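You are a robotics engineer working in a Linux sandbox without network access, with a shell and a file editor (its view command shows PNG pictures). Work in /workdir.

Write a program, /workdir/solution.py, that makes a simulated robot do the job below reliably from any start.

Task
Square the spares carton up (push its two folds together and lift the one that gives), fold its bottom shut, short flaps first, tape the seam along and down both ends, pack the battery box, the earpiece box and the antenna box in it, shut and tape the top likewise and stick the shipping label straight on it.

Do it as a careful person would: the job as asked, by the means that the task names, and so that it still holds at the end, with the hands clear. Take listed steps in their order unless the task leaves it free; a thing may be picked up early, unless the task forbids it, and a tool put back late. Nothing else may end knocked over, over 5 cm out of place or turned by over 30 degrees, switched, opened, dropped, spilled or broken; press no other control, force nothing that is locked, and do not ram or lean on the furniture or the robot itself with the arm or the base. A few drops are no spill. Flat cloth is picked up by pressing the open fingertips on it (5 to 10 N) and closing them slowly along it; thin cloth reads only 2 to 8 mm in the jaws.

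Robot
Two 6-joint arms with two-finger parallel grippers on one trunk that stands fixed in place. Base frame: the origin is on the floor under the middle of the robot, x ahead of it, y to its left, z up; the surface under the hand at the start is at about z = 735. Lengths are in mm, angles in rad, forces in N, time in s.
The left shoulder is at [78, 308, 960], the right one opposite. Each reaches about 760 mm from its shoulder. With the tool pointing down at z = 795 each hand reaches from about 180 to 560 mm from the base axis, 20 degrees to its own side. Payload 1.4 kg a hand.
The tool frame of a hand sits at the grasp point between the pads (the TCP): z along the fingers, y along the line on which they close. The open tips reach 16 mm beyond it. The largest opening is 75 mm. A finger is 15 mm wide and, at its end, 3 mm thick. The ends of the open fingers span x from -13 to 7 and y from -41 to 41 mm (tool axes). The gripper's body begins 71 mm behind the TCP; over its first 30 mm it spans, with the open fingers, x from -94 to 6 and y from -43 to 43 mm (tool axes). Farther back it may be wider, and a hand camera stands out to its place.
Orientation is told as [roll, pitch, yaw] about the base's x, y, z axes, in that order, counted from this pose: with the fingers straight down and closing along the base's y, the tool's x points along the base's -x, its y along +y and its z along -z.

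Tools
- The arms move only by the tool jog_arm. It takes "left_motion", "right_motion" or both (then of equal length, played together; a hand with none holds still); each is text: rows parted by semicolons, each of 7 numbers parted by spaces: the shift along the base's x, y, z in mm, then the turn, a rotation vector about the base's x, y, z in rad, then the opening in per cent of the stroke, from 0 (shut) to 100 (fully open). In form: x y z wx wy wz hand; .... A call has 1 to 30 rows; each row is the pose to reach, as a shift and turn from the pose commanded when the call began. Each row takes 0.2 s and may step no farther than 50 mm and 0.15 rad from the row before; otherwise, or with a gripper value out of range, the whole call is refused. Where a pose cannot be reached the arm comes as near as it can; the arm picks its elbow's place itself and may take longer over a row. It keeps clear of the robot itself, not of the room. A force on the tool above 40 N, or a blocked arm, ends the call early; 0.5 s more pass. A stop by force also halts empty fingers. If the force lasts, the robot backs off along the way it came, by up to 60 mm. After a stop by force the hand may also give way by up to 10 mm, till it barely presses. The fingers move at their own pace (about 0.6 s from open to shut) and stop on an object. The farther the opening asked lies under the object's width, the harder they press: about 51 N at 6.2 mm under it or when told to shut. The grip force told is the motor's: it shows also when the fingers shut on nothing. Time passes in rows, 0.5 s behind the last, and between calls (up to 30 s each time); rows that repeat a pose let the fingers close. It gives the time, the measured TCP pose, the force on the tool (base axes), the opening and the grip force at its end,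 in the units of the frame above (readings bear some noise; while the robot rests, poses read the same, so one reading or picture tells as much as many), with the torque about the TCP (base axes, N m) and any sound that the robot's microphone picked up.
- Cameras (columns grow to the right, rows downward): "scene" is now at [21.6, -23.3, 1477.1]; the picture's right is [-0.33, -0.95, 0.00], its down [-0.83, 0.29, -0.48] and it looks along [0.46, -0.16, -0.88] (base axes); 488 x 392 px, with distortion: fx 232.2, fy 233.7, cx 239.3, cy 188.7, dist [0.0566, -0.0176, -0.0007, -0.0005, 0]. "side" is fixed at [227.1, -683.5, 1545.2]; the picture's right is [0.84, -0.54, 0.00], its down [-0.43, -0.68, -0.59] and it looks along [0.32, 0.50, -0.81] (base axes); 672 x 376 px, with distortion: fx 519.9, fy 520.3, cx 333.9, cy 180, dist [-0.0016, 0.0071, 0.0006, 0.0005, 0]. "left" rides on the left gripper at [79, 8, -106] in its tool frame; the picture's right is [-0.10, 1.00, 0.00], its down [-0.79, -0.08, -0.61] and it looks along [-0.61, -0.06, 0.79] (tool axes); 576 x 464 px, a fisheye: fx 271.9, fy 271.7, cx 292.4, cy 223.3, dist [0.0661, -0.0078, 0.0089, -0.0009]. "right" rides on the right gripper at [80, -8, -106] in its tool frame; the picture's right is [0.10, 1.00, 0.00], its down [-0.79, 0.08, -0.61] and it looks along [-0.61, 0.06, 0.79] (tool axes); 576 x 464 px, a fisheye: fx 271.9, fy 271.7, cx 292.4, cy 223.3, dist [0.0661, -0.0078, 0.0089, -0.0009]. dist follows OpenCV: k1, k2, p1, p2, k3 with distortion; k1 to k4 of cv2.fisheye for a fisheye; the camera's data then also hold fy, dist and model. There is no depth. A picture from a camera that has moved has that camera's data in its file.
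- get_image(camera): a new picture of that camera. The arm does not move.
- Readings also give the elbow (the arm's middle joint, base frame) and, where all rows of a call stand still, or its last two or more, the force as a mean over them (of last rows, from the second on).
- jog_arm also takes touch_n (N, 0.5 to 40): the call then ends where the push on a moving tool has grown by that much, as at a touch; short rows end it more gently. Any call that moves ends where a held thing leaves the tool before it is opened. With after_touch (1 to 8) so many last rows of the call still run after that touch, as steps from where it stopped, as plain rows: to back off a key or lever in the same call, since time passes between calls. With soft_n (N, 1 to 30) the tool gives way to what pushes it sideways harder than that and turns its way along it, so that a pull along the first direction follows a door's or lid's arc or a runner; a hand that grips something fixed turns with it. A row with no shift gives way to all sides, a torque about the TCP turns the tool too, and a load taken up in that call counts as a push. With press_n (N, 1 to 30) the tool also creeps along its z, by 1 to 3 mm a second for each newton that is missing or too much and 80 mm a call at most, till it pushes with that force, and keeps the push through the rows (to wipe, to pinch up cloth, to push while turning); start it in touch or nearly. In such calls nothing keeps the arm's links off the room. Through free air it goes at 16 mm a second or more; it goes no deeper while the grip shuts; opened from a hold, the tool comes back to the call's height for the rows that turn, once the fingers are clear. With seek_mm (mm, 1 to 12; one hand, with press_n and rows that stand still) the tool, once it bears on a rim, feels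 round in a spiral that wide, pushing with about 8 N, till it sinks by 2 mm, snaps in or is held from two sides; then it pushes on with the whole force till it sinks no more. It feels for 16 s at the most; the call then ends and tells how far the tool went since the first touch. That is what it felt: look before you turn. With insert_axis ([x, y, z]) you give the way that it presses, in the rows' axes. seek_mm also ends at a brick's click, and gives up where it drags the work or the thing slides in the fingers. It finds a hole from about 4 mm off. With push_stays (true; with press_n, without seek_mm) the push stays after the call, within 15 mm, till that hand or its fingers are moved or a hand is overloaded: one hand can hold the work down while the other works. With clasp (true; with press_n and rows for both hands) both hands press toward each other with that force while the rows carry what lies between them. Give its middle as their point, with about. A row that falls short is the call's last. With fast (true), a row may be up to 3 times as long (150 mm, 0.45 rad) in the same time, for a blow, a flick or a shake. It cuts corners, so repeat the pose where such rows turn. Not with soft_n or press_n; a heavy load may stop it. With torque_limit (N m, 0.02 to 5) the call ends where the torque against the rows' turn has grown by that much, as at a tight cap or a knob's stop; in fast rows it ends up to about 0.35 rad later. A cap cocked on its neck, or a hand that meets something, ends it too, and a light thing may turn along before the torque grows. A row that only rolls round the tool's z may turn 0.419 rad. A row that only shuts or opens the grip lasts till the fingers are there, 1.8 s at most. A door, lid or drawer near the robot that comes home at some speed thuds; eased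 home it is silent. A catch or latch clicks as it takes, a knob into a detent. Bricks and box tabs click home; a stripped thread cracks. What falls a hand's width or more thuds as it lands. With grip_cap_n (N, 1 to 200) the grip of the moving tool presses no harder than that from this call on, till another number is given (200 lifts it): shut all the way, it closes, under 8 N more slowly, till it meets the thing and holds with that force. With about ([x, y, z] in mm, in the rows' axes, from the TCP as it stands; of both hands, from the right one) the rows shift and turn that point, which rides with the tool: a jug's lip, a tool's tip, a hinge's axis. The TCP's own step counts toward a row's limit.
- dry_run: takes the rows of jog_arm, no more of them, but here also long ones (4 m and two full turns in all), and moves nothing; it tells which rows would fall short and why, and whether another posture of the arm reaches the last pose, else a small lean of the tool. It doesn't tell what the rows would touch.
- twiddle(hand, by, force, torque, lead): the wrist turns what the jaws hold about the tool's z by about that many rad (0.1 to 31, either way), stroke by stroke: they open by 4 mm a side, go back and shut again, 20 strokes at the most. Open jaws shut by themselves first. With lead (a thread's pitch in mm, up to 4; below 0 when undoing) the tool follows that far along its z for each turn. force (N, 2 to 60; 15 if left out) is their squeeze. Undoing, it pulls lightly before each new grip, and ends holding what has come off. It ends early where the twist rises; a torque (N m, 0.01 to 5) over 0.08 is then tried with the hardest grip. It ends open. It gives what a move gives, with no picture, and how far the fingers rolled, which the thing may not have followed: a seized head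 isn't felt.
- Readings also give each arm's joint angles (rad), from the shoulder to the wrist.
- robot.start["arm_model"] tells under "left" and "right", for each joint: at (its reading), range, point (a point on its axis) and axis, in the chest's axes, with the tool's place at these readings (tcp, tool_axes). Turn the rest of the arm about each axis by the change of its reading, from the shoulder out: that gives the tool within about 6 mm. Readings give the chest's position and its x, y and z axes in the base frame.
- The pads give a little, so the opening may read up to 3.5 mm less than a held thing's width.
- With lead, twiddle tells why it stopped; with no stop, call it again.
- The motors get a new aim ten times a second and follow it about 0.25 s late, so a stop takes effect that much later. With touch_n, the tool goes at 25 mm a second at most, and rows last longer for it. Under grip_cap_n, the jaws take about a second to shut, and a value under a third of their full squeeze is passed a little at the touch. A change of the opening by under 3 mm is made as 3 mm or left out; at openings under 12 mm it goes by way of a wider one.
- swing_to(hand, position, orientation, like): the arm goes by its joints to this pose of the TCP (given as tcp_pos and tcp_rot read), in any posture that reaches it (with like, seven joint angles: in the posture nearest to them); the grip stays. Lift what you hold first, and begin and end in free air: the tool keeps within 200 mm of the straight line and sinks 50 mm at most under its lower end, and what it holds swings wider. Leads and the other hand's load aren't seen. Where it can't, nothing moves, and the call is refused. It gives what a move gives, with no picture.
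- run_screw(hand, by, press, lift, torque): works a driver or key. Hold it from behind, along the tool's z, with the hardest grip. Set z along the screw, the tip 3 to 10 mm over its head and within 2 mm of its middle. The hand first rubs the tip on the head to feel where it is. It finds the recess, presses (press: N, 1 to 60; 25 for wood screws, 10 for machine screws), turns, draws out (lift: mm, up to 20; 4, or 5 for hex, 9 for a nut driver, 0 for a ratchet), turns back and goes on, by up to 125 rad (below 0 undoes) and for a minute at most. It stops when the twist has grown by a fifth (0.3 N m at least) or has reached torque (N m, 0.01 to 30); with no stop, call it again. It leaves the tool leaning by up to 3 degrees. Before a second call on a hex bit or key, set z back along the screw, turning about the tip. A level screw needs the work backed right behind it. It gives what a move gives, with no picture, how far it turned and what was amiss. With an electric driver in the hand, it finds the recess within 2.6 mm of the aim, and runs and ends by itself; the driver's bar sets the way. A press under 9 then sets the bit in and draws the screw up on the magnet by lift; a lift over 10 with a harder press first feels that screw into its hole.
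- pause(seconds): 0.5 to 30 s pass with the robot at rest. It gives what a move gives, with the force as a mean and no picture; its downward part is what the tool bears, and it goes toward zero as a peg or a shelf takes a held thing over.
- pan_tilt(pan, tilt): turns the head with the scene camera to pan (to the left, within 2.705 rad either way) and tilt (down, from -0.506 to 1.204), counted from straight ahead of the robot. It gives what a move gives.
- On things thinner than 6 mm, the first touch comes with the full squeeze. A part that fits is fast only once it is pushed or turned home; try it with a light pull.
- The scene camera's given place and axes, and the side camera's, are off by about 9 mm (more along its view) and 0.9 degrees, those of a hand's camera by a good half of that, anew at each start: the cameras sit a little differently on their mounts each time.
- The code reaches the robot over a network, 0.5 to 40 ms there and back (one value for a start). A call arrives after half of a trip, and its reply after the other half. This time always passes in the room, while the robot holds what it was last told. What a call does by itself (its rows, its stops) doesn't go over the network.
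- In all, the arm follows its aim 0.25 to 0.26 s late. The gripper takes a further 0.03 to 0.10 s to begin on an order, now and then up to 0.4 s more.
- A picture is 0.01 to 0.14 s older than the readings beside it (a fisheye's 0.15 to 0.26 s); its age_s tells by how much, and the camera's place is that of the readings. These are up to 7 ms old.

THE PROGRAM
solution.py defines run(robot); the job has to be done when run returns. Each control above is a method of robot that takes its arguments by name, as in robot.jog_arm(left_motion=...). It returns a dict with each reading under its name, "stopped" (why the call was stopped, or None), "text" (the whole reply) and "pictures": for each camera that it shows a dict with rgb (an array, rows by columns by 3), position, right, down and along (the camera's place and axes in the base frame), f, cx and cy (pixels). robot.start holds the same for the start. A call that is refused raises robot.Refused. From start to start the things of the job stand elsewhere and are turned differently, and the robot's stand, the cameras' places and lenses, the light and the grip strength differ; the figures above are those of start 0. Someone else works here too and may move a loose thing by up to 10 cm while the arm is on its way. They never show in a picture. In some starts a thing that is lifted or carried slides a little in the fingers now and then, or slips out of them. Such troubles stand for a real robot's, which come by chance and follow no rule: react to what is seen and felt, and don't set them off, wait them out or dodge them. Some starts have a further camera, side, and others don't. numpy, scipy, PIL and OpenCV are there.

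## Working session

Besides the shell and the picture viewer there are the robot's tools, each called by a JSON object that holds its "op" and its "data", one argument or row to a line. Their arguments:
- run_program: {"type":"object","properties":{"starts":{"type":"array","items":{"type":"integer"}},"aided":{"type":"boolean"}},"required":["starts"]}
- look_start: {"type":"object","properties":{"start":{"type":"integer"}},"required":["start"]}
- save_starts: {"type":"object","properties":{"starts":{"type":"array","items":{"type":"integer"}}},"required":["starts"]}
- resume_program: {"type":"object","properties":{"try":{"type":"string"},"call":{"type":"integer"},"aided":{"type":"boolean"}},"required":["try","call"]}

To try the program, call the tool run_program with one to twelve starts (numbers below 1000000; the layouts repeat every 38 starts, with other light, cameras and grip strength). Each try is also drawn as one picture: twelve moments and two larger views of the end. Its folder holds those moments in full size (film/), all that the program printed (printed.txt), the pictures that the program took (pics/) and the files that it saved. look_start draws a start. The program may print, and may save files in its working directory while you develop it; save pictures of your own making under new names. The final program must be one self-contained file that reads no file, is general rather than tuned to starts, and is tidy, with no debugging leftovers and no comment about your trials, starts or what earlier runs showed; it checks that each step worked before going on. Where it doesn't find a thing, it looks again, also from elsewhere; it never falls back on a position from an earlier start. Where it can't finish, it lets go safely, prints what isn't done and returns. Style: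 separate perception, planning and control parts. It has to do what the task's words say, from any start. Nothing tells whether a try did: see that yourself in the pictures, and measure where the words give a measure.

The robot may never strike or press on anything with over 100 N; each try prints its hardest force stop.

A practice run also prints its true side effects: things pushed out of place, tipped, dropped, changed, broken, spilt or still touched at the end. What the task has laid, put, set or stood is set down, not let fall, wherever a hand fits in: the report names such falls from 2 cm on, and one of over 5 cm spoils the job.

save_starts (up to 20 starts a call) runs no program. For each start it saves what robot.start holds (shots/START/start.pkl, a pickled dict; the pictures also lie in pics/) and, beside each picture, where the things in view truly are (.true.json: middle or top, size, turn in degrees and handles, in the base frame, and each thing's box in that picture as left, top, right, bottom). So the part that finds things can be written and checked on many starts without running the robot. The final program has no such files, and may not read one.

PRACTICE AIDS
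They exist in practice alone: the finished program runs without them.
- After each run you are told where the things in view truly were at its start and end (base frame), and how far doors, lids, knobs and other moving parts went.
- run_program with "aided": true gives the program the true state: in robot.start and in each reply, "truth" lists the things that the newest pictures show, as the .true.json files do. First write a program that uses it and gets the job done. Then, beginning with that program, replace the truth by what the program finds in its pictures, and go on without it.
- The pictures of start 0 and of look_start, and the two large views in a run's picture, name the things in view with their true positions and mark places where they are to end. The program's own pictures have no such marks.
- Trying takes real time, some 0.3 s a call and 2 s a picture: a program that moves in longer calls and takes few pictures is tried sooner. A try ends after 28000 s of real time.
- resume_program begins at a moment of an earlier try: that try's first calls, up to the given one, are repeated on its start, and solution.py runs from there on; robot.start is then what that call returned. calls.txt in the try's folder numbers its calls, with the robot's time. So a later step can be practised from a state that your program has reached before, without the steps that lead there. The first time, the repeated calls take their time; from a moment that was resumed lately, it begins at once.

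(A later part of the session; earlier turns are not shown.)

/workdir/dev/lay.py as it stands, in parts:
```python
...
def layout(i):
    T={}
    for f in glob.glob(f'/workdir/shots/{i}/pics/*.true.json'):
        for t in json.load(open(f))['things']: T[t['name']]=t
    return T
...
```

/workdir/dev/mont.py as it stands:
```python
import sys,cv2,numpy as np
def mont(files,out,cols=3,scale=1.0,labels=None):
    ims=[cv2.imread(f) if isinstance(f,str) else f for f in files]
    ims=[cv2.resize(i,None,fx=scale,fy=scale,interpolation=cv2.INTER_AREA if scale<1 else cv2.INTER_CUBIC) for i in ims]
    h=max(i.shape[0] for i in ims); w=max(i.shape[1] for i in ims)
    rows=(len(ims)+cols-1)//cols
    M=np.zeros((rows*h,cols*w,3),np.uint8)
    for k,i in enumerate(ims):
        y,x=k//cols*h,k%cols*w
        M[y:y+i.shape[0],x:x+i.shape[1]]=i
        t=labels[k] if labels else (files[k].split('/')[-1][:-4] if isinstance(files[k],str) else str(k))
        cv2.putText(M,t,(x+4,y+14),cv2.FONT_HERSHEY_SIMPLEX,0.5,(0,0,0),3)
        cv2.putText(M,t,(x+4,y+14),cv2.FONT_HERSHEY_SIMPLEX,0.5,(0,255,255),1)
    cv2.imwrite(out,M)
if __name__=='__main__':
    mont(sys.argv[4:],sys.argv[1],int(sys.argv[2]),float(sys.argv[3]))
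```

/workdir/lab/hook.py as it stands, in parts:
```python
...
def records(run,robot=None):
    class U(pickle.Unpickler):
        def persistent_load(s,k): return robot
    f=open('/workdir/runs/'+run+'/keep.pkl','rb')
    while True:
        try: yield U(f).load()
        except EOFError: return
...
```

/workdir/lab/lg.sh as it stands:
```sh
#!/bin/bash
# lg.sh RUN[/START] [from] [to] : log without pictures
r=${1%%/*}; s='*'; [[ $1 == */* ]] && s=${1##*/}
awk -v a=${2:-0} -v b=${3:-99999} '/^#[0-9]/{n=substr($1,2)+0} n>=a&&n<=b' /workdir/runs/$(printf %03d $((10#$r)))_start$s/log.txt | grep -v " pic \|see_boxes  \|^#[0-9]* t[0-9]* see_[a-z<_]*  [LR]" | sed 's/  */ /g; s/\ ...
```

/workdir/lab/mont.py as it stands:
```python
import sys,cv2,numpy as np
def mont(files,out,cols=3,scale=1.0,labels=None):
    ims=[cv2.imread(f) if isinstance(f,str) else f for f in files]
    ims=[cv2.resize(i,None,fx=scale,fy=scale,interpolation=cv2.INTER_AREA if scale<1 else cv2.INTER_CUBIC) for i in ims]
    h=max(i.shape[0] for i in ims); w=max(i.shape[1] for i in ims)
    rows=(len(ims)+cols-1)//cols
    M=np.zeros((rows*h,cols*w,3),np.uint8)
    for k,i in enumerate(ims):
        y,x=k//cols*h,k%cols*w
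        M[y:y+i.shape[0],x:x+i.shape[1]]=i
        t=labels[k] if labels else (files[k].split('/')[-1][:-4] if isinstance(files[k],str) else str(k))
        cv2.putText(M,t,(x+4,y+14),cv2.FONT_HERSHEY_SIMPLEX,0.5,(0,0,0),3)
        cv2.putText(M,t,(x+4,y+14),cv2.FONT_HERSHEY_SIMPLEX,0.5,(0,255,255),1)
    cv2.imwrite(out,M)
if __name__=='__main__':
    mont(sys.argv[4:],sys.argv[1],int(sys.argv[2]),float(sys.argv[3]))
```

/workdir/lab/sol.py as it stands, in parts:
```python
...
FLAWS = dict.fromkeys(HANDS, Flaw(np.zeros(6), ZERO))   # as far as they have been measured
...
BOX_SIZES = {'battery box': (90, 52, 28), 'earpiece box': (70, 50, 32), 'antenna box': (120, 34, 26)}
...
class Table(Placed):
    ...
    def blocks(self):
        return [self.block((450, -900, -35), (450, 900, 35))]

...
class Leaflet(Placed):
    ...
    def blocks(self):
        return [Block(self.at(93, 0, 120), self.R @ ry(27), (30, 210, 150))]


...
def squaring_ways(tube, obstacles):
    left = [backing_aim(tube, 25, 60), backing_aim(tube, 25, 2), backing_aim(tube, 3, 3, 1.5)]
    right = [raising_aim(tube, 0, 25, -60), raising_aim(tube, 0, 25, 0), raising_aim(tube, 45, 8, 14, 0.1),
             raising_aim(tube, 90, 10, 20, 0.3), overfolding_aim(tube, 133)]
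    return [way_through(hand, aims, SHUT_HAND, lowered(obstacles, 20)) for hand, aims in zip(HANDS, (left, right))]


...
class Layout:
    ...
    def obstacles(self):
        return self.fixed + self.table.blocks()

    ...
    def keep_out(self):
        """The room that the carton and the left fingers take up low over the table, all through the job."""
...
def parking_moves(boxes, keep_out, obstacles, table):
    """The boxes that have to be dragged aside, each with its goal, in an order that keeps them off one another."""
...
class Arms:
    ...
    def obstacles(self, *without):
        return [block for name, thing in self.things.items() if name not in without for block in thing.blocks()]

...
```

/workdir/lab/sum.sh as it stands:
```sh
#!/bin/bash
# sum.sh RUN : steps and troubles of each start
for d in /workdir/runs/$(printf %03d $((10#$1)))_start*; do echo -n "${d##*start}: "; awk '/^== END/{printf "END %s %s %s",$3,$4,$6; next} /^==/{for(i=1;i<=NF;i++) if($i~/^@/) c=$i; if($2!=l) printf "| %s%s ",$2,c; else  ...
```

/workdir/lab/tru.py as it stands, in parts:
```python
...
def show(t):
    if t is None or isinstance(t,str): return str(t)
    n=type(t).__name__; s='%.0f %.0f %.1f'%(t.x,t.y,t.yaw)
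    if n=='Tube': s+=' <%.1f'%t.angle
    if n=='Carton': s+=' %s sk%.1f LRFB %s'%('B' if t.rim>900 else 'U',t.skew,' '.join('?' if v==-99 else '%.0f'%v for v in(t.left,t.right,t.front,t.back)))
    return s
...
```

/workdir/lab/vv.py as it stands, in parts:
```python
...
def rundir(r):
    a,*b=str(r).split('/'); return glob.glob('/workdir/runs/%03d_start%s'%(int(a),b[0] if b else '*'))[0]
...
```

```bash
cd /workdir; lab/sum.sh 94; cat src/planning.py
```

```text
0: @0 | 1@66 @75 | 2@77 @87 @98 @110 @141 | 3@144 @151 | 4@153 @162 @170 @180 @188 @197 @206 | 5@208 [a move ended early: right hand out of reach, approached as far as the ] @252 [FALLBACK carton] [the left arm has no room to hold the carton.] @292 [the left arm has no room to hold the carton.] @316 [FALLBACK carton] [the tape gun's handle is not between the fingers.] @345 [FALLBACK carton] [the left arm has no room to hold the carton.] [Not done: tape the bottom; turn the carton over; pack the boxes; fold ] END @386 t693 real731
18: @0 | 1@66 @73 @83 | 2@85 @95 @106 @117 @129 [the left arm has no room to square the carton up.] @135 [the left arm has no room to square the carton up.] @139 [the left arm has no room to square the carton up.] END @143 t168 real189
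2: @0 | 1@66 @75 | 2@77 @87 @98 @109 @120 @131 @142 @153 @164 @175 @186 @197 @208 @219 @230 @241 @252 @263 [Not done: square the carton up; stand the carton on end; fold the bott] END @275 t397 real361
27: @0 | 1@66 @75 | 2@77 @87 @98 @110 [a move ended early: stopped in row 2 (left hand): the force on the too] @127 [a move ended early: stopped in row 5 (left hand): the force on the too] @149 @164 @195 | 3@198 @205 | 4@207 @216 @226 @234 @243 @252 | 5@254 @302 @356 [the right arm has no room to take the tape gun.] @364 [the right arm has no room to take the tape gun.] @371 [the right arm has no room to take the tape gun.] END @378 t667 real770
3: @0 | 1@66 @75 | 2@77 @87 @98 @109 @122 [FALLBACK antenna box] [the carton is not where it was.] @150 [FALLBACK antenna box] @174 [FALLBACK antenna box] [the left arm has no room to square the carton up.] @193 [FALLBACK antenna box] [the left arm has no room to square the carton up.] @212 [FALLBACK antenna box] [the left arm has no room to square the carton up.] END @231 t264 real262
4: @0 | 1@66 @75 | 2@77 @88 @101 [a move ended early: stopped in row 4 (left hand): the force on the too] @117 @150 | 3@153 @160 | 4@162 @171 @182 @190 @199 @208 | 5@210 @257 | 6@262 @272 @298 | 7@302 [the battery box is not between the fingers.] @314 @332 @352 @368 | 8@368 @378 @388 @396 @405 @414 | 9@416 @463 | 10@468 @482 | 11@493 @503 END @505 t980 real1166
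5: @0 | 1@66 @75 | 2@77 @88 [the left arm has no room to square the carton up.] @94 [the left arm has no room to square the carton up.] @98 [the left arm has no room to square the carton up.] END @102 t110 real133
6: @0 | 1@66 @75 | 2@77 @87 [the left arm has no room to square the carton up.] @92 [the left arm has no room to square the carton up.] @96 [the left arm has no room to square the carton up.] END @100 t105 real131
from things import *

# ======================================================================================================================
# Planning: ways for the arms
# ======================================================================================================================

SHUT_HAND = tool_balls(0)
TOWARD_MIDDLE = {'left': 1, 'right': -1}                # along the carton's a


@dataclass(frozen=True)
class Aim:
    """Where a hand is to be, its opening and the force that it is to exert there. What is left out stays."""
    p: np.ndarray = None
    R: np.ndarray = None
    grip: float = None
    push: np.ndarray = None

    def after(self, last):
        return replace(last, **{name: value for name, value in vars(self).items() if value is not None})


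def tip_aim(tip, R, grip=None, push=None):
    return Aim(tip - TIP * R[:, 2], R, grip, push)


@dataclass(frozen=True)
class Way:
    """Poses for a hand, one after another, and how well they suit its arm: 1 is roomy, below 0 impossible."""
    hand: str
    score: float
    p: np.ndarray
    R: np.ndarray

    def aim(self, index, grip=None, push=None):
        return Aim(self.p[index], self.R[index], grip, push)

    def tip(self, index):
        return self.p[index] + TIP * self.R[index][:, 2]

    def balls(self, tool, extra=0.0):
        middles, radii = arm_balls(self.hand, solve(self.hand, self.p, self.R)[0], tool)
        return Balls(middles, radii + extra)


def clearance(hand, joints, tool, obstacles):
    """The least distance from an arm to the obstacles and to the robot itself."""
    middles, radii = arm_balls(hand, joints, tool)
    gaps = [(obstacle.gap(middles) - radii).min(-1) for obstacle in [*obstacles, MAST]]
    gaps.append((PLATFORM.gap(middles[..., 4:, :]) - radii[4:] - 5).min(-1))
    gaps.append((norm(middles[..., :3, None, :] - middles[..., None, 10:, :]) - 40 - radii[10:]).min((-1, -2)))
    gaps.append((norm(middles[..., 9:, :] - ARM_FOOT[hand]) - 60 - radii[9:]).min(-1))
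    return np.min(gaps, 0)


def ease(hand, p, R, tool, obstacles):
    """The scores of n ways of m poses each (p: n, m, 3; R: n, m, 3, 3)."""
    joints, margin = solve(hand, p, R)
    score = np.minimum(margin.min(-1) / 0.4, 1.5)
    score[np.abs(np.diff(joints, axis=1)).max((1, 2), initial=0) > 1.6] = -1
    good = score > 0
    if good.any():
        room = np.minimum(clearance(hand, joints[good], tool, obstacles).min(-1) / 30, 1.5)
        score[good] = np.minimum(score[good], room) + 0.1 * np.maximum(score[good], room) * (room > 0)
    return score


def room_ease(hand, p, R, tool, obstacles):
    """The scores of the same ways by the room that these balls of the tool have, with no regard to the arm."""
    middles = p[..., None, :] + tool[:, :3] @ np.swapaxes(R, -1, -2)
    return np.min([(obstacle.gap(middles) - tool[:, 3]).min((1, 2)) for obstacle in obstacles], 0) / 30


def best_way(hand, p, R, tool, obstacles, limit=np.inf, liking=0.0):
    """The best of n ways. limit caps their scores, and liking is added to them for the choice."""
    R = np.broadcast_to(R, p.shape + (3,))
    scores = np.minimum(ease(hand, p, R, tool, obstacles), limit)
    best = np.argmax(scores + liking * (scores > 0.1))
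    return Way(hand, scores[best], p[best], R[best])


def tip_way(hand, tips, R, tool, obstacles, **options):
    return best_way(hand, tips - TIP * R[..., 2], R, tool, obstacles, **options)


def gliding_way(hand, p, R, obstacles, limit=np.inf):
    """Takes one of n poses at each of m stations (p: m, n, 3), so that the arm has room and the hand turns little."""
    stations, R = np.arange(len(p)), np.broadcast_to(R, p.shape + (3,))
    scores = ease(hand, p.reshape(-1, 1, 3), R.reshape(-1, 1, 3, 3), SHUT_HAND, obstacles).reshape(p.shape[:2])
    scores = np.minimum(scores, limit)
    kept = stations[:, None], np.argsort(-scores)[:, :250]
    scores, p, R = scores[kept], p[kept], R[kept]
    rolls, costs = solve(hand, p, R)[0][..., 5], np.exp(np.minimum(-scores / 0.2, 12))
    total, came_from = costs[0], []
    for i in stations[1:]:
        turning = 3 - R[i - 1].reshape(-1, 9) @ R[i].reshape(-1, 9).T
        options = total[:, None] + 2 * turning + 9 * (np.abs(rolls[i - 1][:, None] - rolls[i]) > 1.5)
        came_from.append(options.argmin(0))
        total = options.min(0) + costs[i]
    picks = [total.argmin()]
    for before in reversed(came_from):
        picks.insert(0, before[picks[0]])
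    return Way(hand, scores[stations, picks].min(), p[stations, picks], R[stations, picks])


def route(hand, start, goal, tool, obstacles, margin=25.0):
    """Joint angles along a short way that keeps clear, or None. Near its ends it may be as close as they are."""
    random, ends = np.random.default_rng(0), np.array([start, goal])
    end_gaps, end_places = clearance(hand, ends, tool, obstacles) - 3, tool_pose(hand, ends)[0]
    low, high = LOWEST + vec(0.1, 0.1, 0.6, 0.1, 0.2, 0.1), HIGHEST - vec(0.1, 0.1, 0.1, 0.1, 0.2, 0.1)

    def rate(ways, steps):
        share = np.linspace(0, 1, steps)[:, None]
        joints = (ways[:, :-1, None] * (1 - share) + ways[:, 1:, None] * share).reshape(len(ways), -1, 6)
        places = tool_pose(hand, joints)[0]
        wanted = np.minimum(margin, (end_gaps + 0.25 * norm(places[..., None, :] - end_places)).min(-1))
        lack = np.maximum(wanted - clearance(hand, joints, tool, obstacles), 0).max(-1)
        return lack, (norm(np.diff(places, axis=1)) + 150 * norm(np.diff(joints, axis=1))).sum(-1) + 300 * lack

    way = np.linspace(start, goal, 5)
    lack = rate(way[None], 12)[0][0]
    if lack == 0:
        return ends
    for spread in (0.5, 0.5, 0.35, 0.25, 0.15, 0.1, 0.06, 0.6, 0.6, 0.4, 0.4, 0.25, 0.15, 0.1, 0.05):
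        noise = 0.6 * random.normal(size=(99, 1, 6)) + 0.5 * random.normal(size=(99, 3, 6))
        ways = np.repeat(way[None], 100, 0)
        ways[1:, 1:-1] = np.clip(way[1:-1] + spread * noise * vec(0.6, 0.7, 0.7, 1, 1, 1), low, high)
        lacks, costs = rate(ways, 8)
        way, lack = ways[costs.argmin()], lacks[costs.argmin()]
        if lack < 2 and spread < 0.07:
            break
    return way if lack < 0.5 * margin else None


def viewing_aims(hand, flat, obstacles, count=10):
    """Poses over the work, as unlike as can be, from which a hand's camera sees the flat carton."""
    random, side = np.random.default_rng(0), TOWARD_MIDDLE[hand]
    R = attitude(*random.uniform((0, -80 - 30 * side, -180), (70, 80 - 30 * side, 180), (6000, 3)).T)
    p = random.uniform((330, -350 + 130 * side, 840), (560, 50 + 130 * side, 1040), (6000, 3)) - TIP * R[..., 2]
    rays = unit(outline(flat.blocks()[0].faces()[5:], 4) - (p + R @ HAND_CAMERA)[:, None]) @ R
    shown = ((rays @ vec(-0.5, 0, 0.87) > 0.66) & (rays @ vec(0.6, 0, 0.8) > 0)).mean(1)
    good = (ease(hand, p[:, None], R[:, None], tool_balls(100), obstacles) > 0.8) * shown
    kept = np.argsort(-good)[:min(150, np.count_nonzero(good))]
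    joints, picks = solve(hand, p[kept], R[kept])[0] * vec(2, 2, 2, 1, 1, 0.7), [0]
    while len(picks) < count:
        picks.append(norm(joints[:, None] - joints[picks]).min(1).argmax())
    return [Aim(p[kept[i]], R[kept[i]], 100) for i in sorted(picks, key=lambda i: joints[i, 5])]


def looking_way(hand, point, outward, obstacles, distance=260):
    """A pose from which a hand's camera looks over the fingertips, as squarely as can be, at a point of a surface."""
    random = np.random.default_rng(0)
    R = attitude(*random.uniform((0, -180, -180), (75, 180, 180), (6000, 3)).T)
    rays = (R @ unit(random.uniform((-0.35, -0.4, 1), (0, 0.4, 1), (6000, 3)))[..., None])[..., 0]
    p = point - distance * rays - R @ HAND_CAMERA
    return best_way(hand, p[:, None], R[:, None], tool_balls(100), obstacles, -rays @ outward - 0.3)


# ----------------------------------------------------------------------------------------------------------------------
# Moving things on the table


def lowered(obstacles, depth):
    """The obstacles, with the table sunk a little so that fingertips may come down to it."""
    return [o.sunk(depth) if isinstance(o, Block) and o.middle[2] < TABLE else o for o in obstacles]


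def pressing_way(hand, points, obstacles):
    """A shut hand comes down on the first point, steeply enough to grip, passes the others and rises."""
    tips = np.vstack([points[0] + 35 * EZ, points, points[-1] + 35 * EZ])
    R = attitude(*grid(range(0, 41, 10), range(0, 360, 20), range(0, 360, 45)))
    return gliding_way(hand, tips[:, None] - TIP * R[..., 2], R, lowered(obstacles, 12))


def dragging_ways(thing, goal, points, obstacles):
    """Both hands bear on points of a thing (in its own axes) and take it to the goal."""
    ways = {}
    for hand in HANDS:
        passed = np.array([thing.toward(goal, share).world(points[hand]) for share in np.linspace(0, 1, 5)])
        ways[hand] = pressing_way(hand, passed, obstacles)
        obstacles = obstacles + [replace(ways[hand], p=ways[hand].p[1:-1:2], R=ways[hand].R[1:-1:2]).balls(SHUT_HAND, 20)]
    return ways


def box_dragging_way(box, goal, obstacles):
    return pressing_way('left', np.linspace(box.origin, goal.origin, 3) + box.size[2] * EZ, obstacles)


def flat_dragging_ways(flat, goal, obstacles):
    middle, leftward = vec(Tube.WALL / 2, 0, 11), EY @ flat.toward(goal, 0.5).R
    spread = leftward * min(150, 105 / max(abs(leftward[1]), 0.1))
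    return dragging_ways(flat, goal, {'left': middle + spread, 'right': middle - spread}, obstacles)


def shut_dragging_ways(carton, goal, obstacles):
    return dragging_ways(carton, goal, {'left': vec(-85, 45, 4), 'right': vec(70, -45, 4)}, obstacles)


def towing_way(carton, goal, obstacles):
    """The left hand pinches the upright back flap and takes the carton along by it."""
    along, tilt = grid((-85, -70, -55, -40), (45, 55, 65))
    held = np.c_[along, np.full_like(along, HALF_WIDE - 2), np.full_like(along, 66)]
    stations = [(carton.toward(goal, share), up) for share, up in ((0, 45), (0, 0), (0.5, 0), (1, 0), (1, 45))]
    p = np.stack([there.world(held) + up * EZ for there, up in stations], 1)
    R = np.stack([there.R @ attitude(tilt, 0) for there, _ in stations], 1)
    return best_way('left', p, R, tool_balls(60), obstacles, liking=-np.abs(along + 70) / 60 - np.abs(tilt - 55) / 30)


# ----------------------------------------------------------------------------------------------------------------------
# Squaring the carton up and standing it on its top flaps

RAISING = (  # the wall's angle, the push between the hands, how far the tip lags under the fold, the hand's lean
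    (2, 28, 3, 0), (4, 28, 3, 0), (7, 28, 3, 0), (11, 28, 3, 0), (22, 14, 8, 0), (32, 8, 10, 0), (45, 5, 14, 0.1),
    (60, 3, 18, 0.2), (75, 2, 20, 0.3), (90, 2, 20, 0.3))
TIPPING = (  # the tilt of the carton, that of the pinched flap, the share of the way, the height, the lifting force
    (0, -20, 0, 0, 0), (10, -12, 0.1, 0, 0.5), (25, -8, 0.35, 2, 0.5), (40, -6, 0.6, 5, 0.7), (55, -5, 0.85, 8, 1),
    (65, -4, 1, 8, 1), (65, -3, 1, 0, 0), (73, -2, 1, 0, 0), (81, -1, 1, 0, -0.3), (89, -1, 1, 0, -0.5))


def backing_aim(tube, out, up, lean=0.7, push=None):
    """The left fingertips at the fold that stays on the table; they slant so as to meet the lower layer."""
    return tip_aim(tube.at(-Tube.HALF_FLOOR - out, 0, up), rz(10) @ frame(lean * tube.a - EZ, -tube.b), 0, push)


def raising_aim(tube, angle, out, lag, lean=0.0, push=None):
    """The right fingertips at the fold that rises; they stand so as to meet the upper layer."""
    tip = tube.at(Tube.HALF_FLOOR + Tube.WALL * cos(angle) + out, 0, 2 + Tube.WALL * sin(angle) - lag)
    fingers = (0.08 - 1.25 * lean) * tube.a + (0.05 + angle / 360) * tube.b - EZ
    return tip_aim(tip, frame(fingers, -tube.b), 0, push)


def overfolding_aim(tube, angle, force=0.0, down=0.0):
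    """The right fingertips on the outside of the raised wall."""
    along, outward = cos(angle) * tube.a + sin(angle) * EZ, sin(angle) * tube.a - cos(angle) * EZ
    tip = tube.at(Tube.HALF_FLOOR) + 150 * along + 4 * outward
    return tip_aim(tip, frame(0.3 * tube.b - 0.35 * tube.a - EZ, -tube.b), 0, -force * outward - down * EZ)


def way_through(hand, aims, tool, obstacles):
    return best_way(hand, np.array([[a.p for a in aims]]), np.array([[a.R for a in aims]]), tool, obstacles)


def squaring_ways(tube, obstacles):
    left = [backing_aim(tube, 25, 60), backing_aim(tube, 25, 2), backing_aim(tube, 3, 3, 1.5)]
< truncated lines 253-435 >
..., 0, 10, 20, 160, 170, 180, 190, 200))
    held = rx(pitch) @ attitude(np.degrees(np.arcsin(reach)), heading(inward), roll + 90)
    held = held[(np.abs(inward @ held)[:, 1] > 0.77) | (held[:, 2, 2] < -0.75)]
    R = np.stack([frame(EZ, block.R[:, 0]) @ held for block in blocks])
    p = np.array([block.middle + block.R @ (CLASP - 126 * inward) for block in blocks])[:, None] - 13 * R[..., 2]
    limit = [2 * room_ease(hand, p[i, :, None], R[i, :, None], HAND_CORNERS, [block]) for i, block in enumerate(blocks)]
    return gliding_way(hand, p, R, lowered(obstacles, 12), np.array(limit))


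# ----------------------------------------------------------------------------------------------------------------------
# Packing

GRASP_TILT, ENTRY_TILT, GRIP_HEIGHT = 33.0, 48.0, 11.0
FROM_END, NEAREST = 15.0, 52.0      # the fingertips from a box's end; along the carton, with room for the hand's camera
LANES = {'battery box': -34.0, 'earpiece box': 34.0, 'antenna box': 0.0}        # across the carton


def box_grasps(box, shifts):
    """For each shift of the box, two ways round: the poses over it and on it, as (2 n, 2, 3) and (2 n, 2, 3, 3)."""
    yaws = box.yaw + np.tile((0, 180), len(shifts))
    tips = box.at(0, 0, GRIP_HEIGHT) + np.repeat(shifts, 2, 0) + (box.size[0] / 2 - FROM_END) * rz(yaws)[:, :, 0]
    R = np.repeat(attitude(GRASP_TILT, yaws)[:, None], 2, 1)
    return tips[:, None] + vec(70, 0)[:, None] * EZ - TIP * R[..., 2], R


def grasping_way(box, obstacles):
    return best_way('left', *box_grasps(box, ZERO[None]), tool_balls(100), lowered(obstacles, 14))


def packing_aim(carton, along, across, z, grip=None, push=None):
    """The left fingertips in or over the open carton; the hand is steep inside it and tilts to reach high over it."""
    R = carton.R @ attitude(np.interp(z, (800, 965), (GRASP_TILT, ENTRY_TILT)), 0)
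    return tip_aim(carton.at(along, across, z - carton.rim), R, grip, push)


def packing_way(carton, obstacles):
    stations = ((55, 0, 965), (55, 0, 880), (55, 0, 800), (55, -34, 755), (55, 34, 755))
    return way_through('left', [packing_aim(carton, *s) for s in stations], tool_balls(60), lowered(obstacles, 14))


# ----------------------------------------------------------------------------------------------------------------------
# Labelling

LABEL_LANE, LABEL_GRIP = 43.0, -40.0                    # across the carton's top; the fingertips along the label
PEELING = (  # the fingertips along the label and above it, and the change of the hand's tilt
    (-85, 5, 0), (-60, -4, 0), (LABEL_GRIP, -4, 0), (-55, -1, -1), (-80, 4, -4), (-110, 11, -7), (-140, 26, -10),
    (-140, 96, -10))
LAYING = (  # the fingertips along the carton and above its rim, and the hand's tilt
    (-30, 110, 72), (-30, 65, 72), (-33, 50, 72), (-37, 35, 70), (-40, 22, 66), (LABEL_GRIP, 12, 62),
    (LABEL_GRIP, 16, 62), (-62, 21, 62), (-120, 36, 62))


def labelling_ways(feeder, carton, obstacles):
    """The ways through PEELING and LAYING for one hold on the label, with the jaws closing up and down."""
    ways = []
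    for tilt, askew, roll in product((70, 75, 80), (0, -12, 12, -24, 24, -36, 36), (90, -90)):
        along, up, change = np.transpose(PEELING)
        tips = feeder.world(np.c_[along, 0 * along, FEEDER_TOP - TABLE + up])[None]
        R = feeder.R @ attitude(tilt + change, askew, roll)
        peeling = tip_way('left', tips, R, tool_balls(30), obstacles + [carton.body()])
        along, up, tilts = np.transpose(LAYING)
        tips = carton.world(np.c_[along, 0 * along + LABEL_LANE, up])[None]
        laying = tip_way('left', tips, carton.R @ attitude(tilts, askew, roll), SHUT_HAND, obstacles + feeder.blocks())
        liking = min(peeling.score, laying.score, 0.5) - abs(askew) / 200 - (tilt - 70) / 100 + 0.01 * (roll > 0)
        ways.append((liking, peeling, laying))
    return max(ways, key=lambda way: way[0])[1:]


# ======================================================================================================================
# Planning: where on the table each step is done
# ======================================================================================================================

ENOUGH = 0.45


def choose(candidates, scores):
    """The first candidate whose scores are all good enough, or else the one whose worst score is best."""
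    best, best_score = None, -np.inf
    for candidate in candidates:
        score = ENOUGH
        for part in scores(candidate):
            score = min(score, part)
            if score <= best_score:
                break
        else:
            best, best_score = candidate, score
            if score >= ENOUGH:
                break
    return best


def around(thing, xs, ys, yaws, weight=5.0):
    """The thing with these shifts and turns, the least changed first."""
    changes = sorted(product(xs, ys, yaws), key=lambda change: norm(vec(*change) * vec(1, 1, weight)))
    return [replace(thing, x=thing.x + x, y=thing.y + y, yaw=thing.yaw + yaw) for x, y, yaw in changes]


def room(things, blocks):
    """The least gap between these things and the blocks."""
    points = np.concatenate([outline(thing.faces()) for thing in things])
    return min((block.gap(points).min() for block in blocks), default=999.0)


def swept(*stops):
    return [a.toward(b, share) for a, b in zip(stops, stops[1:]) for share in (0.25, 0.5, 0.75, 1)]


class Layout:
    """The spots for the steps, chosen for the arms' reach and for the things that must stay where they are."""

    def __init__(self, table, fixed, gun, flat):
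        self.table, self.fixed, self.home, self.start = table, fixed, gun, flat
        self.back = choose(around(gun, (0, -12, -24), (0, 8, 16), (0, -6, -12, -18), 2), self.back_scores)
        shifts = range(-60, 181, 20), range(-20, 221, 20)
        near = around(Gun(table.x + 170, table.y - 890, 42), *shifts, (-9, -5, 0, 8))
        self.ready = choose(near, self.ready_scores)
        self.aside = choose([self.ready] + around(replace(near[0], yaw=15), *shifts, (-15, 0, 15)), self.aside_scores)
        self.early = fixed + self.aside.blocks()        # what stands about while the carton lies
        usual = Tube(450, min(-110, table.y - 440), -90)
        near = around(usual, range(-45, 121, 15), range(-100, 101, 20), (-10, -5, 0, 10))
        self.flat = choose([flat] * (abs(flat.yaw + 90) < 12) + near, self.flat_scores)
        self.stop = self.next_stop(flat)
        self.fixed = self.early + self.ready.blocks()
        aside = np.clip(table.y - 300, -75, 0)          # where the boxes have little room, the work moves right
        shifts, turns = (range(-40, 121, 20), range(-120, 61, 15)), (-10, -5, 0, 5)
        self.standing = choose(around(Carton(450, -120 + 0.7 * aside, -57), *shifts, turns), self.standing_scores)
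        usual = Carton(430, -115, -60, RIM_UPRIGHT)
        self.packing = choose(around(usual, *shifts, (-12, -6, 0, 6, 12)), self.packing_scores)
        self.rolling, self.taping = Carton(460, -120 + 0.7 * aside, -56).shut(), {}
        for rim in (RIM_BOTTOM_UP, RIM_UPRIGHT):
            usual = Carton(490, -145 + 0.5 * aside, -41, rim)
            near = around(usual, range(-80, 41, 20), range(-100, 61, 20), range(-20, 11, 5))
            self.taping[rim] = choose(near, self.taping_scores)
        self.rolling = choose(around(self.rolling, *shifts, turns), self.rolling_scores)

    @property
    def obstacles(self):
        return self.fixed + self.table.blocks()

    def back_scores(self, gun):
        yield gun_moving_way(gun, gun, self.obstacles).score + 0.15

    def gun_scores(self, gun):
        yield (self.table.inside(gun.at(*Gun.BALANCE)) - 70) / 60
        yield room([self.home.toward(gun, share) for share in (0.5, 1)], self.fixed) / 40
        yield gun_moving_way(gun, gun, self.obstacles).score + 0.1
        yield gun_moving_way(self.back, gun, self.obstacles).score + 0.35

    def ready_scores(self, gun):
        yield gun_way(gun, self.obstacles).score + 0.05
        yield from self.gun_scores(gun)

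    def aside_scores(self, gun):
        yield room([gun], self.start.blocks()) / 40
        yield from self.gun_scores(gun)

    def flat_scores(self, tube):
        yield (self.table.inside(np.array([tube.at(-150), tube.at(320)])).min() - 50) / 60
        yield room([tube, replace(tube, angle=135)], self.early) / 40
        yield from (way.score for way in squaring_ways(tube, self.early + self.table.blocks()))
        standing = Carton(max(450, self.table.x + 90), min(-120, tube.y + 30), -57)
        yield tipping_way(tube.shifted((-15, 14)), standing, self.early + self.table.blocks()).score + 0.15

    def carton_scores(self, carton):
        yield (self.table.inside(carton.origin) - 55) / 70
        yield room([carton], self.fixed) / 50

    def short_flap_scores(self, carton):
        yield short_folding_way(replace(carton, right=85), 'left', self.obstacles).score + 0.15
        yield short_folding_way(carton, 'right', self.obstacles).score + 0.15

    def standing_scores(self, carton):
        yield from self.carton_scores(carton)
        yield from self.short_flap_scores(carton)
        yield tipping_way(self.flat, carton, self.obstacles).score + 0.2
        yield towing_way(carton, carton, self.obstacles).score

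    def taping_scores(self, carton):
        yield from self.carton_scores(carton)
        yield room([carton], self.home.blocks()) / 50
        yield taping_way(carton, self.obstacles).score + 0.1
        yield seam_holding_way(carton, self.obstacles).score + 0.1
        yield side_holding_way(carton, self.obstacles).score + 0.1
        yield towing_way(carton, carton, self.obstacles).score + 0.1
        yield from (long_folding_way(carton, side, self.obstacles).score + 0.15 for side in LONG_FLAPS)

    def packing_scores(self, carton):
        yield from self.carton_scores(carton)
        yield (self.table.inside(carton.at(HALF_LONG, -165)) + 10) / 60
        yield packing_way(carton, self.obstacles).score + 0.1
        yield from self.short_flap_scores(carton)
        blocks = rolling_blocks(Carton(0, 0, 0).put(carton), carton)[5::3]
        yield room(blocks, self.fixed) / 50
        yield from (clasping_way(hand, blocks, self.obstacles).score + 0.2 for hand in HANDS)

    def rolling_scores(self, carton):
        yield from self.carton_scores(carton)
        blocks = rolling_blocks(carton, self.packing)[:6]
        yield room(blocks, self.fixed) / 50
        yield from (clasping_way(hand, blocks[::2], self.obstacles).score + 0.2 for hand in HANDS)
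        ways = shut_dragging_ways(self.taping[RIM_BOTTOM_UP], carton, self.obstacles)
        yield from (way.score + 0.2 for way in ways.values())

    def suits(self, flat):
        """Whether the flat carton lies near enough to its spot."""
        return flat.near(self.flat, 10, 4) or flat.near(self.flat, 20, 6) and min(self.flat_scores(flat)) > 0.25

    def next_stop(self, flat):
        """Where to drag the flat carton next: to its spot, or half way if it would turn far or brush something."""
        def scores(stop):
            yield (self.table.inside(stop.at(Tube.WALL / 2)) - 60) / 60
            yield (room(swept(flat, stop, self.flat), self.early) + 10) / 40

        if abs(wrapped(flat.yaw - self.flat.yaw)) < 45 and room(swept(flat, self.flat), self.early) > 0:
            return self.flat
        return choose(around(flat.toward(self.flat, 0.5), range(-120, 41, 20), range(-60, 91, 30), [0]), scores)

    def keep_out(self):
        """The room that the carton and the left fingers take up low over the table, all through the job."""
        spots = [self.standing, self.taping[RIM_BOTTOM_UP], self.rolling, self.packing, self.taping[RIM_UPRIGHT]]
        cartons = [carton.body() for carton in [self.standing] + swept(*spots)]
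        tubes = [tube.blocks()[0] for tube in swept(self.start, self.stop, self.flat)]
        leaning = [self.flat.block((-50, 0, 20), (100, Tube.HALF_DEEP, 20))]
        fingers = [squaring_ways(self.flat, self.obstacles)[0].balls(SHUT_HAND, -14),
                   self.packing.block((-135, 45, -80), (20, 40, 20))]
        return cartons + tubes + leaning + fingers + rolling_blocks(self.rolling, self.packing)[::2]


def box_gaps(box, shifts, obstacles):
    """The least gap between the box and the obstacles, for each shift of the box."""
    rim = outline(box.faces()[5:], 5)
    points = np.r_[rim, rim - box.size[2] * EZ] + shifts[..., None, :]
    return np.min([obstacle.gap(points).min(-1) for obstacle in obstacles], 0)


def parking_places(box, keep_out, obstacles, table):
    """The best shifts of a box, with their costs: out of the way, on the table, within reach and not far."""
    shifts = grid(range(-360, 301, 15), range(-120, 301, 15), [0]).T
    shifts = shifts[(table.inside(box.origin + shifts) > 30) | ~shifts.any(-1)]
    grasp = ease('left', *box_grasps(box, shifts), tool_balls(100), lowered(obstacles, 14)).reshape(-1, 2).max(-1)
    passing = box_gaps(box, shifts[:, None] * np.linspace(0.15, 1, 6)[:, None], obstacles).min(-1)
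    moved = shifts.any(-1)
    lacks = (np.maximum(14 + 14 * moved - box_gaps(box, shifts, keep_out), 0) + np.maximum(8 - passing, 0) * moved
             + 100 * np.maximum(0.25 + 0.2 * moved - grasp, 0))
    costs = norm(shifts) + 100 * moved + 20 * lacks
    best = np.argsort(costs)[:90]
    return shifts[best], costs[best]


def parking_moves(boxes, keep_out, obstacles, table):
    """The boxes that have to be dragged aside, each with its goal, in an order that keeps them off one another."""
    shifts, costs = zip(*(parking_places(box, keep_out, obstacles, table) for box in boxes))
    shares = np.linspace(0.15, 1, 6)[:, None]

    def spread(values, *axes):
        return np.expand_dims(values.T if axes[0] > axes[-1] else values, tuple(set(range(len(boxes))) - set(axes)))

    def hindrance(i, j):
        """For box i moving before box j."""
        first = box_gaps(boxes[i], shifts[i][:, None] * shares, boxes[j].blocks()).min(-1)
        second = box_gaps(boxes[j], shifts[j][:, None] * shares - shifts[i][:, None, None], boxes[i].blocks())
        wanted = 24 + 10 * (shifts[i].any(-1)[:, None] | shifts[j].any(-1))
        lacks = np.maximum(8 - first, 0)[:, None] + np.maximum(8 - second.min(-1), 0) + np.maximum(wanted - second[..., -1], 0)
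        return spread(20 * lacks, i, j)

    numbers = range(len(boxes))
    hindrances = {pair: hindrance(*pair) for pair in permutations(numbers, 2)}
    alone = sum(spread(costs[i], i) for i in numbers)
    totals = {order: alone + sum(hindrances[pair] for pair in combinations(order, 2)) for order in permutations(numbers)}
    order = min(totals, key=lambda order: totals[order].min())
    picks = np.unravel_index(totals[order].argmin(), alone.shape)
    return [(boxes[i], boxes[i].shifted(shifts[i][picks[i]])) for i in order if shifts[i][picks[i]].any()]
```

```bash
cd /workdir; sed -n 243,428p src/planning.py
```

```text
def squaring_ways(tube, obstacles):
    left = [backing_aim(tube, 25, 60), backing_aim(tube, 25, 2), backing_aim(tube, 3, 3, 1.5)]
    right = [raising_aim(tube, 0, 25, -60), raising_aim(tube, 0, 25, 0), raising_aim(tube, 45, 8, 14, 0.1),
             raising_aim(tube, 90, 10, 20, 0.3), overfolding_aim(tube, 133)]
    return [way_through(hand, aims, SHUT_HAND, lowered(obstacles, 20)) for hand, aims in zip(HANDS, (left, right))]


def tube_nudging_way(tube, obstacles):
    """The fingertips push the near end of the right side, which turns the carton's bottom toward the left hand."""
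    return pressing_way('right', tube.world(grid((150, 118, 85), [-100], [40]).T),
                        obstacles + tube.shifted(-62 * tube.a).blocks())


def tipping_frames(tube, goal):
    """For each row of TIPPING, the tube's lower far edge, about which it tips, and its axes."""
    start, end = tube.at(0, 133), vec(goal.x, goal.y, TABLE) - 89 * goal.b
    return [(start + (end - start) * share + up * EZ, tube.toward(goal, share).R @ rx(-tilt))
            for tilt, _, share, up, _ in TIPPING]


def tipping_way(tube, goal, obstacles):
    """The left hand pinches the upper bottom flap: before it, on it, through TIPPING, and clear above it."""
    along, turn, roll = grid(range(-90, 41, 20), range(-80, 61, 10), (0, 180))
    held = rz(turn) @ frame(EY, -EX) @ rz(roll)
    hinge = np.c_[along, np.full_like(along, -181), np.full_like(along, 176)]
    frames = tipping_frames(tube, goal)
    p = [edge + (hinge + rx(row[1]) @ vec(0, -66, 0)) @ axes.T for (edge, axes), row in zip(frames, TIPPING)]
    R = [axes @ rx(row[1]) @ held for (_, axes), row in zip(frames, TIPPING)]
    on = frames[0][0] + (hinge - 66 * EY) @ tube.R.T
    clear = np.minimum(42 / cos(turn), (along + 140) / np.maximum(-sin(turn), 0.1))[:, None] + 10
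    p = np.stack([on - clear * (tube.R @ held)[..., 2] + 8 * EZ, on, *p, p[-1] - clear * R[-1][..., 2] + 10 * EZ], 1)
    R = np.stack([R[0], R[0], *R, R[-1]], 1)
    limit = room_ease('left', p[:, 1:2], R[:, 1:2], HAND_BALLS, replace(tube, angle=90).blocks()) + 0.3
    return best_way('left', p, R, tool_balls(10), obstacles, np.minimum(limit, 0.7), -np.abs(along + 20) / 300)


# ----------------------------------------------------------------------------------------------------------------------
# Folding flaps

SHORT_FOLD = vec(0, 0, 12, 25, 38, 52, 67, 76, 84, 95, 110, 128, 145, 160)
ON_TIPS = 7                                             # from this station on, the fingertips bear on the flap
LONG_FOLD = vec(0, 0, 10, 20, 32, 45, 57, 70, 82, 92)


def folding_way(hand, carton, side, angles, turned, choices, obstacles, liking=0.0):
    """Shut fingers lie across a flap's edge from inside and bear it down; then they turn and go on with their tips.

    choices: rows of the place along the crease, the first and last tilt, and the first and last heading from outward.
    """
    middle, axes, _ = carton.crease(side)
    outward, crease = axes[:, 0], axes[:, 1]
    place, tilt0, tilt1, off0, off1 = choices[:, :, None]
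    R = attitude(tilt0 + (tilt1 - tilt0) * turned, heading(outward) + off0 + (off1 - off0) * turned)
    along, outside = (ry(-angles) @ EZ) @ axes.T, (ry(-angles) @ EX) @ axes.T
    slant = R[..., 2] @ crease
    over = np.clip((R[..., 2] * outside).sum(-1) / np.sqrt(1 - slant ** 2), 0, 1)[..., None]
    place = place + 23 * slant[:, :1] / np.sqrt(1 - slant[:, :1] ** 2)
    tips = middle + 2 * EZ + place[..., None] * crease + (FLAP - 23 * np.sqrt(1 - over ** 2)) * along + (23 * over + 6) * outside
    tips[:, 0] += 25 * EZ
    return tip_way(hand, tips, R, SHUT_HAND, obstacles, liking=liking)


def short_folding_way(carton, side, obstacles):
    place, tilt0, tilt1, off, kept = grid((-20, 0, 20), (66, 70), (20, 30), range(-20, 21, 10), (0, 0.5, 1))
    deep = replace(carton, **{other: 130 for other in SHORT_FLAPS if getattr(carton, other) > 45})
    return folding_way('right', carton, side, SHORT_FOLD, np.interp(SHORT_FOLD, (67, 76, 110), (0, 0.66, 1)),
                       np.array([place, tilt0, tilt1, off, off * kept]), obstacles + deep.blocks(without=[side]),
                       tilt0 / 10 - np.abs(off) / 100)


def long_folding_way(carton, side, obstacles):
    choices = grid((-85, -65, -45, -25), (66, 70, 74, 78), (30, 40, 50), (30, 40, 50, 60), (0, 0.5, 1))
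    steep = np.tan(np.radians(choices[1])) * sin(choices[3]) > np.tan(np.radians(58))
    place, tilt0, tilt1, off, kept = choices[:, steep]
    sign = -SIDES[side][1]
    parts = [carton.body().sunk(14)] + ([carton.flap('front')] if side == 'back' else [])
    return folding_way('left', carton, side, LONG_FOLD, ramp(LONG_FOLD, 50, 90),
                       np.array([sign * place, tilt0, tilt1, sign * (90 - off), sign * (90 - off * kept)]), obstacles + parts)


# ----------------------------------------------------------------------------------------------------------------------
# Taping

ROLLER_RADIUS = 13.0
TAPING = (  # the roller's place along the seam and above the rim, and the gun's lean
    (175, -48, 12), (137, -48, 14), (137, 0, 18), (116, 22, 20), (50, 17, 35), (-30, 17, 38),
    (-85, 17, 42), (-150, 20, 42), (-150, -8, 43), (-150, -48, 44), (-137, -48, 31), (-180, 50, 35))
TAPING_GRASP = attitude(18, 0, 180)                     # tool axes in the gun's axes


def gun_balls(grasp, grip=Gun.GRIP):
    return np.c_[(Gun.BALLS[:, :3] - grip) @ grasp, Gun.BALLS[:, 3]]


def gun_way(gun, obstacles):
    """Over the gun's handle and on it, in the grasp for taping."""
    grip = gun.world(Gun.GRIP)
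    return best_way('right', np.array([[grip + 70 * EZ, grip]]), gun.R @ TAPING_GRASP, tool_balls(60),
                    lowered(obstacles, 20))


def gun_moving_way(gun, goal, obstacles):
    """Over the gun's handle, on it, a little above the table to the goal, down, and up again."""
    tilts, back = grid((20, 28, 36, 44), (0, 25, 50, 80))
    stations = [(gun.toward(goal, share), up) for share, up in
                ((0, 55), (0, 0), (0, 25), (0.5, 25), (1, 25), (1, 0), (1, 55))]
    p = np.stack([there.world(Gun.GRIP - back[:, None] * EX) + up * EZ for there, up in stations], 1)
    R = np.stack([there.R @ attitude(tilts, 0) for there, _ in stations], 1)
    return best_way('right', p, R, tool_balls(60), lowered(obstacles, 20), 0.5, -tilts / 200 - back / 150)


def gun_nudging_way(gun, obstacles):
    """The fingertips push the end of the handle to the left, which turns the gun."""
    pivot = gun.world(Gun.BALANCE)
    beside = gun.world(Gun.HANDLE + vec(-40, -35, -4)) - pivot
    return pressing_way('right', pivot + rz(vec(0, -12, -24)) @ beside, obstacles + gun.blocks()[1:])


def roller_aim(carton, grasp, along, up, lean, across=0.0, push=None):
    """The gun stands on its roller, square to the seam, and leans by its handle toward the left end."""
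    axes = carton.R @ np.column_stack([(sin(lean), 0, -cos(lean)), (cos(lean), 0, sin(lean)), -EY])
    return Aim(carton.at(along, across, up) + axes @ (Gun.GRIP - Gun.ROLLER), axes @ grasp, 0, push)


def taping_way(carton, obstacles, stations=TAPING):
    aims = [roller_aim(carton, TAPING_GRASP, *station) for station in stations]
    return way_through('right', aims, tool_balls(30, gun_balls(TAPING_GRASP)), obstacles)


def holding_way(carton, tips, R, grip, stations, obstacles, liking):
    """The left hand comes down on the carton's top, out of the way of the right arm at these stations."""
    tips = carton.world(tips)[:, None] + vec(70, 35, 0)[:, None] * EZ
    p, R = tips - TIP * R[:, None, :, 2], np.repeat(R[:, None], 3, 1)
    middles, radii = arm_balls('left', solve('left', p[:, -1], R[:, -1])[0], tool_balls(grip))
    radii = radii + np.r_[[45] * 9, [25] * 2, [8] * (len(radii) - 11)]
    other = taping_way(carton, [], stations).balls(tool_balls(30, gun_balls(TAPING_GRASP)))
    limit = np.minimum((other.gap(middles) - radii).min(-1) / 30, room_ease('left', p, R, HAND_BALLS, [carton.body()])) + 0.5
    return best_way('left', p, R, tool_balls(grip), obstacles, limit, liking)


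def seam_holding_way(carton, obstacles):
    """Open fingers hold one long flap each, while the tape is started."""
    along, tilt = grid((-78, -70), (55, 60, 65))
    return holding_way(carton, np.c_[along, 0 * along, 0 * along + 10], carton.R @ attitude(tilt, 0), 100, TAPING[:5],
                       obstacles, -np.abs(tilt - 60) / 20)


def side_holding_way(carton, obstacles):
    """Shut fingers bear on the back of the top, so that the carton stands the roller's push on its left end."""
    along, tilt, toward = grid((-45, -30, -10, 10, 40), (60, 70, 78), range(-120, -30, 10))
    return holding_way(carton, np.c_[along, 0 * along + 66, 0 * along + 10], attitude(tilt, toward), 0, TAPING[6:],
                       obstacles, -np.abs(along + 30) / 200)


# ----------------------------------------------------------------------------------------------------------------------
# Turning the carton over

TALL_HALF = vec(HALF_LONG, HALF_WIDE, 92.5)             # with one end's flaps folded and the other's straight
CLASP = vec(0, -66, 72.5)                               # from its middle to the line that the fingertips clasp
ROLLING = (  # the roll, the share of the way, the shift along b, the height over the table, the downward push
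    (0, 0, 0, 0, 0), (12, 0, 0, 0, 0), (25, 0, 0, 0, 0), (40, 0.2, 0, 3, 0), (56, 0.6, 0, 14, 0), (56, 1, -40, 10, 0),
    (57, 1, -35, 0, 0), (66, 1, -5, 0, 0), (78, 1, 5, 0, 0.5), (90, 1, 0, 0, 1.5), (90, 1, 0, 0, 4), (100, 1, 27, 0, 4),
    (110, 1, 54, 0, 4), (120, 1, 80, 0, 3), (135, 1, 112, 0, 1), (150, 1, 132, 0, 0), (165, 1, 142, 0, 0),
    (180, 1, 144, 0, 0.5))
ON_SIDE = 9                                             # at this row the carton lies on its side
HAND_CORNERS = np.c_[np.r_[grid((-94, -44, 6), (-43, 43), (-71, -101)).T, vec((99, 0, -106), (79, -25, -100), (79, 25, -100))],
                     np.zeros(15)]


def rolling_blocks(carton, goal):
    """The carton at each row of ROLLING."""
    start, end = carton.at(0, CLASP[1]) * vec(1, 1, 0), goal.at(0, -78) * vec(1, 1, 0)
    blocks = []
    for roll, share, shift, up, _ in ROLLING:
        axes = carton.toward(goal, share).R @ rx(-roll)
        height = TABLE + up + np.abs(axes[2]) @ TALL_HALF
        clasped = start + (end - start) * share + shift * goal.b
        blocks.append(Block((clasped - axes @ CLASP) * vec(1, 1, 0) + height * EZ, axes, TALL_HALF))
    return blocks


def clasping_way(hand, blocks, obstacles):
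    """Shut fingers press on an end wall with their flank, which grips, while the carton rolls between them."""
    inward = TOWARD_MIDDLE[hand] * EX
    pitch, reach, roll = grid(range(-90, 91, 6), (0.48, 0.53, 0.58, 0.63), (-20, -10, 0, 10, 20, 160, 170, 180, 190, 200))
    held = rx(pitch) @ attitude(np.degrees(np.arcsin(reach)), heading(inward), roll + 90)
```

```bash
cd /workdir; export OMP_NUM_THREADS=1 PYTHONPATH=$PYTHONPATH:lab:tmp; cat >> lab/vv.py <<'E'
def job_at(r,n=None):
    import hook
    L=[k for k in hook.records(rundir(r).split('/')[-1]) if n is None or k[0]<=n]; j=L[-1][2]; FLAWS.update(j.flaws); return j
E
cat > tmp/a.py <<'E'
from vv import *
for r in ('94/5','94/6','94/18','94/3'):
    j=job_at(r); t=j.carton
    print(r,show(t),'|',show(j.layout.flat),{k:round(float(squaring_ways(t,v.blocks())[0].score),2) for k,v in j.things.items() if k!='carton'})
    print('  ',[(show(b),show(g)) for b,g in parking_moves([j.things[k] for k in BOX_SIZES],j.layout.keep_out(),j.arms.obstacles('table',*BOX_SIZES),j.table)],show(j.table))
E
python3 tmp/a.py; lab/lg.sh 94/2 77 110 | grep -v "SEE carton"
```

```text
94/5 449 -188 -89.1 <2.2 | 450 -188 -90.0 <2.0 {'table': 0.72, 'leaflet': 1.65, 'feeder': 1.2, 'battery box': 1.65, 'earpiece box': -0.38, 'antenna box': 1.65, 'gun': 1.65}
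   [] 254 272 -0.1
94/6 472 -202 -90.6 <1.2 | 480 -202 -90.0 <2.0 {'table': 0.7, 'leaflet': 1.44, 'feeder': 1.44, 'battery box': 1.33, 'earpiece box': -0.32, 'antenna box': 1.44, 'gun': 1.44}
   [] 302 218 -0.0
94/18 442 -270 -87.0 <1.3 | 435 -272 -90.0 <2.0 {'table': 0.67, 'leaflet': 1.14, 'feeder': 1.14, 'battery box': -0.66, 'earpiece box': 1.14, 'antenna box': 1.14, 'gun': 1.14}
   [] 353 168 -0.1
94/3 491 -146 -91.4 <2.5 | 480 -141 -90.0 <2.0 {'table': 0.72, 'leaflet': 1.65, 'feeder': 1.65, 'battery box': -0.14, 'earpiece box': 1.23, 'antenna box': 1.38, 'gun': 1.65}
   [] 404 219 -0.2
 SEE gun 434 -631 33.4 | true 432 -641 32.0
== 2 square the carton up @77 t90 cpu10 real91
 SEE battery box 399 -8 159.8 | true 399 -10 -22.0
 SEE earpiece box 375 136 96.3 | true 375 135 -84.0
 SEE antenna box 527 -28 33.5 | true 530 -31 -146.0
#82 t95 drag L[524 -16 814] F[-4 3 0] 
#84 t96 drag L[526 -20 781] F[-1 1 0] 
#85 t98 drag L[521 -16 773] F[4 -2 2] 
#86 t102 drag L[476 201 754] F[2 0 -1] 
#87 t104 drag L[493 188 808] F[5 0 -3] 
== 2 square the carton up @87 t104 cpu13 real106
 SEE battery box 399 -8 159.7 | true 399 -10 -22.0
 SEE earpiece box 375 136 96.8 | true 375 135 -84.0
 SEE antenna box 531 -30 33.3 | true 533 -33 -146.0
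#93 t111 drag L[526 -25 811] F[-7 5 2] 
#95 t113 drag L[526 -25 778] F[0 0 0] 
#96 t114 drag L[521 -22 771] F[0 0 3] 
#97 t119 drag L[469 200 748] F[4 -2 -3] 
#98 t120 drag L[494 184 806] F[-1 0 -3] 
== 2 square the carton up @98 t120 cpu15 real123
 SEE battery box 398 -9 159.0 | true 399 -10 -22.0
 SEE earpiece box 375 136 96.5 | true 375 135 -84.0
 SEE antenna box 532 -31 33.9 | true 535 -34 -146.0
#104 t128 drag L[527 -24 811] F[-4 4 1] 
#106 t129 drag L[528 -26 778] F[0 -1 1] 
#107 t130 drag L[523 -22 771] F[1 0 4] 
#108 t135 drag L[469 199 748] F[2 -1 -1] 
#109 t137 drag L[495 182 805] F[-1 1 -2] 
== 2 square the carton up @109 t137 cpu17 real141
```

```bash
cd /workdir; export OMP_NUM_THREADS=1 PYTHONPATH=$PYTHONPATH:lab:tmp; cat lab/tips.py | head -30; grep -n "def attitude" -A8 src/geometry.py
```

```text
"""tips.py RUN from to: read fingertips and tool tilt/heading"""
import sys; sys.path.insert(0,'/workdir/lab')
from vv import *
for n,name,kw,r,who in stream(rundir(sys.argv[1])+'/hist.pkl'):
  if name=='jog_arm' and int(sys.argv[2])<=n<=int(sys.argv[3]):
    o=[]
    for h in HANDS:
      if h+'_motion' in kw:
        R=Rotation.from_euler('xyz',r[h+'_tcp_rot']).as_matrix()@DOWN; p=vec(*r[h+'_tcp_pos'])+16*R[:,2]
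        o.append('%s%s t%.0f h%.0f xz%.2f F%s'%(h[0],p.round().astype(int),np.degrees(np.arccos(-R[2,2])),heading(R[:,2]),R[2,0],np.round(r[h+'_wrist_force']).astype(int)))
    print(n,who.split('<')[0],*o)
117:def attitude(tilt, toward, roll=0.0):
118-    """Tool axes: the fingers tilted from straight down toward a heading, then rolled about themselves."""
119-    return rz(toward) @ ry(-np.asarray(tilt)) @ DOWN @ rz(roll)
120-
121-
122-def grid(*choices):
123-    """One column for each list of choices, with a row for each of their combinations."""
124-    return np.array(list(product(*choices)), float).T
125-
```

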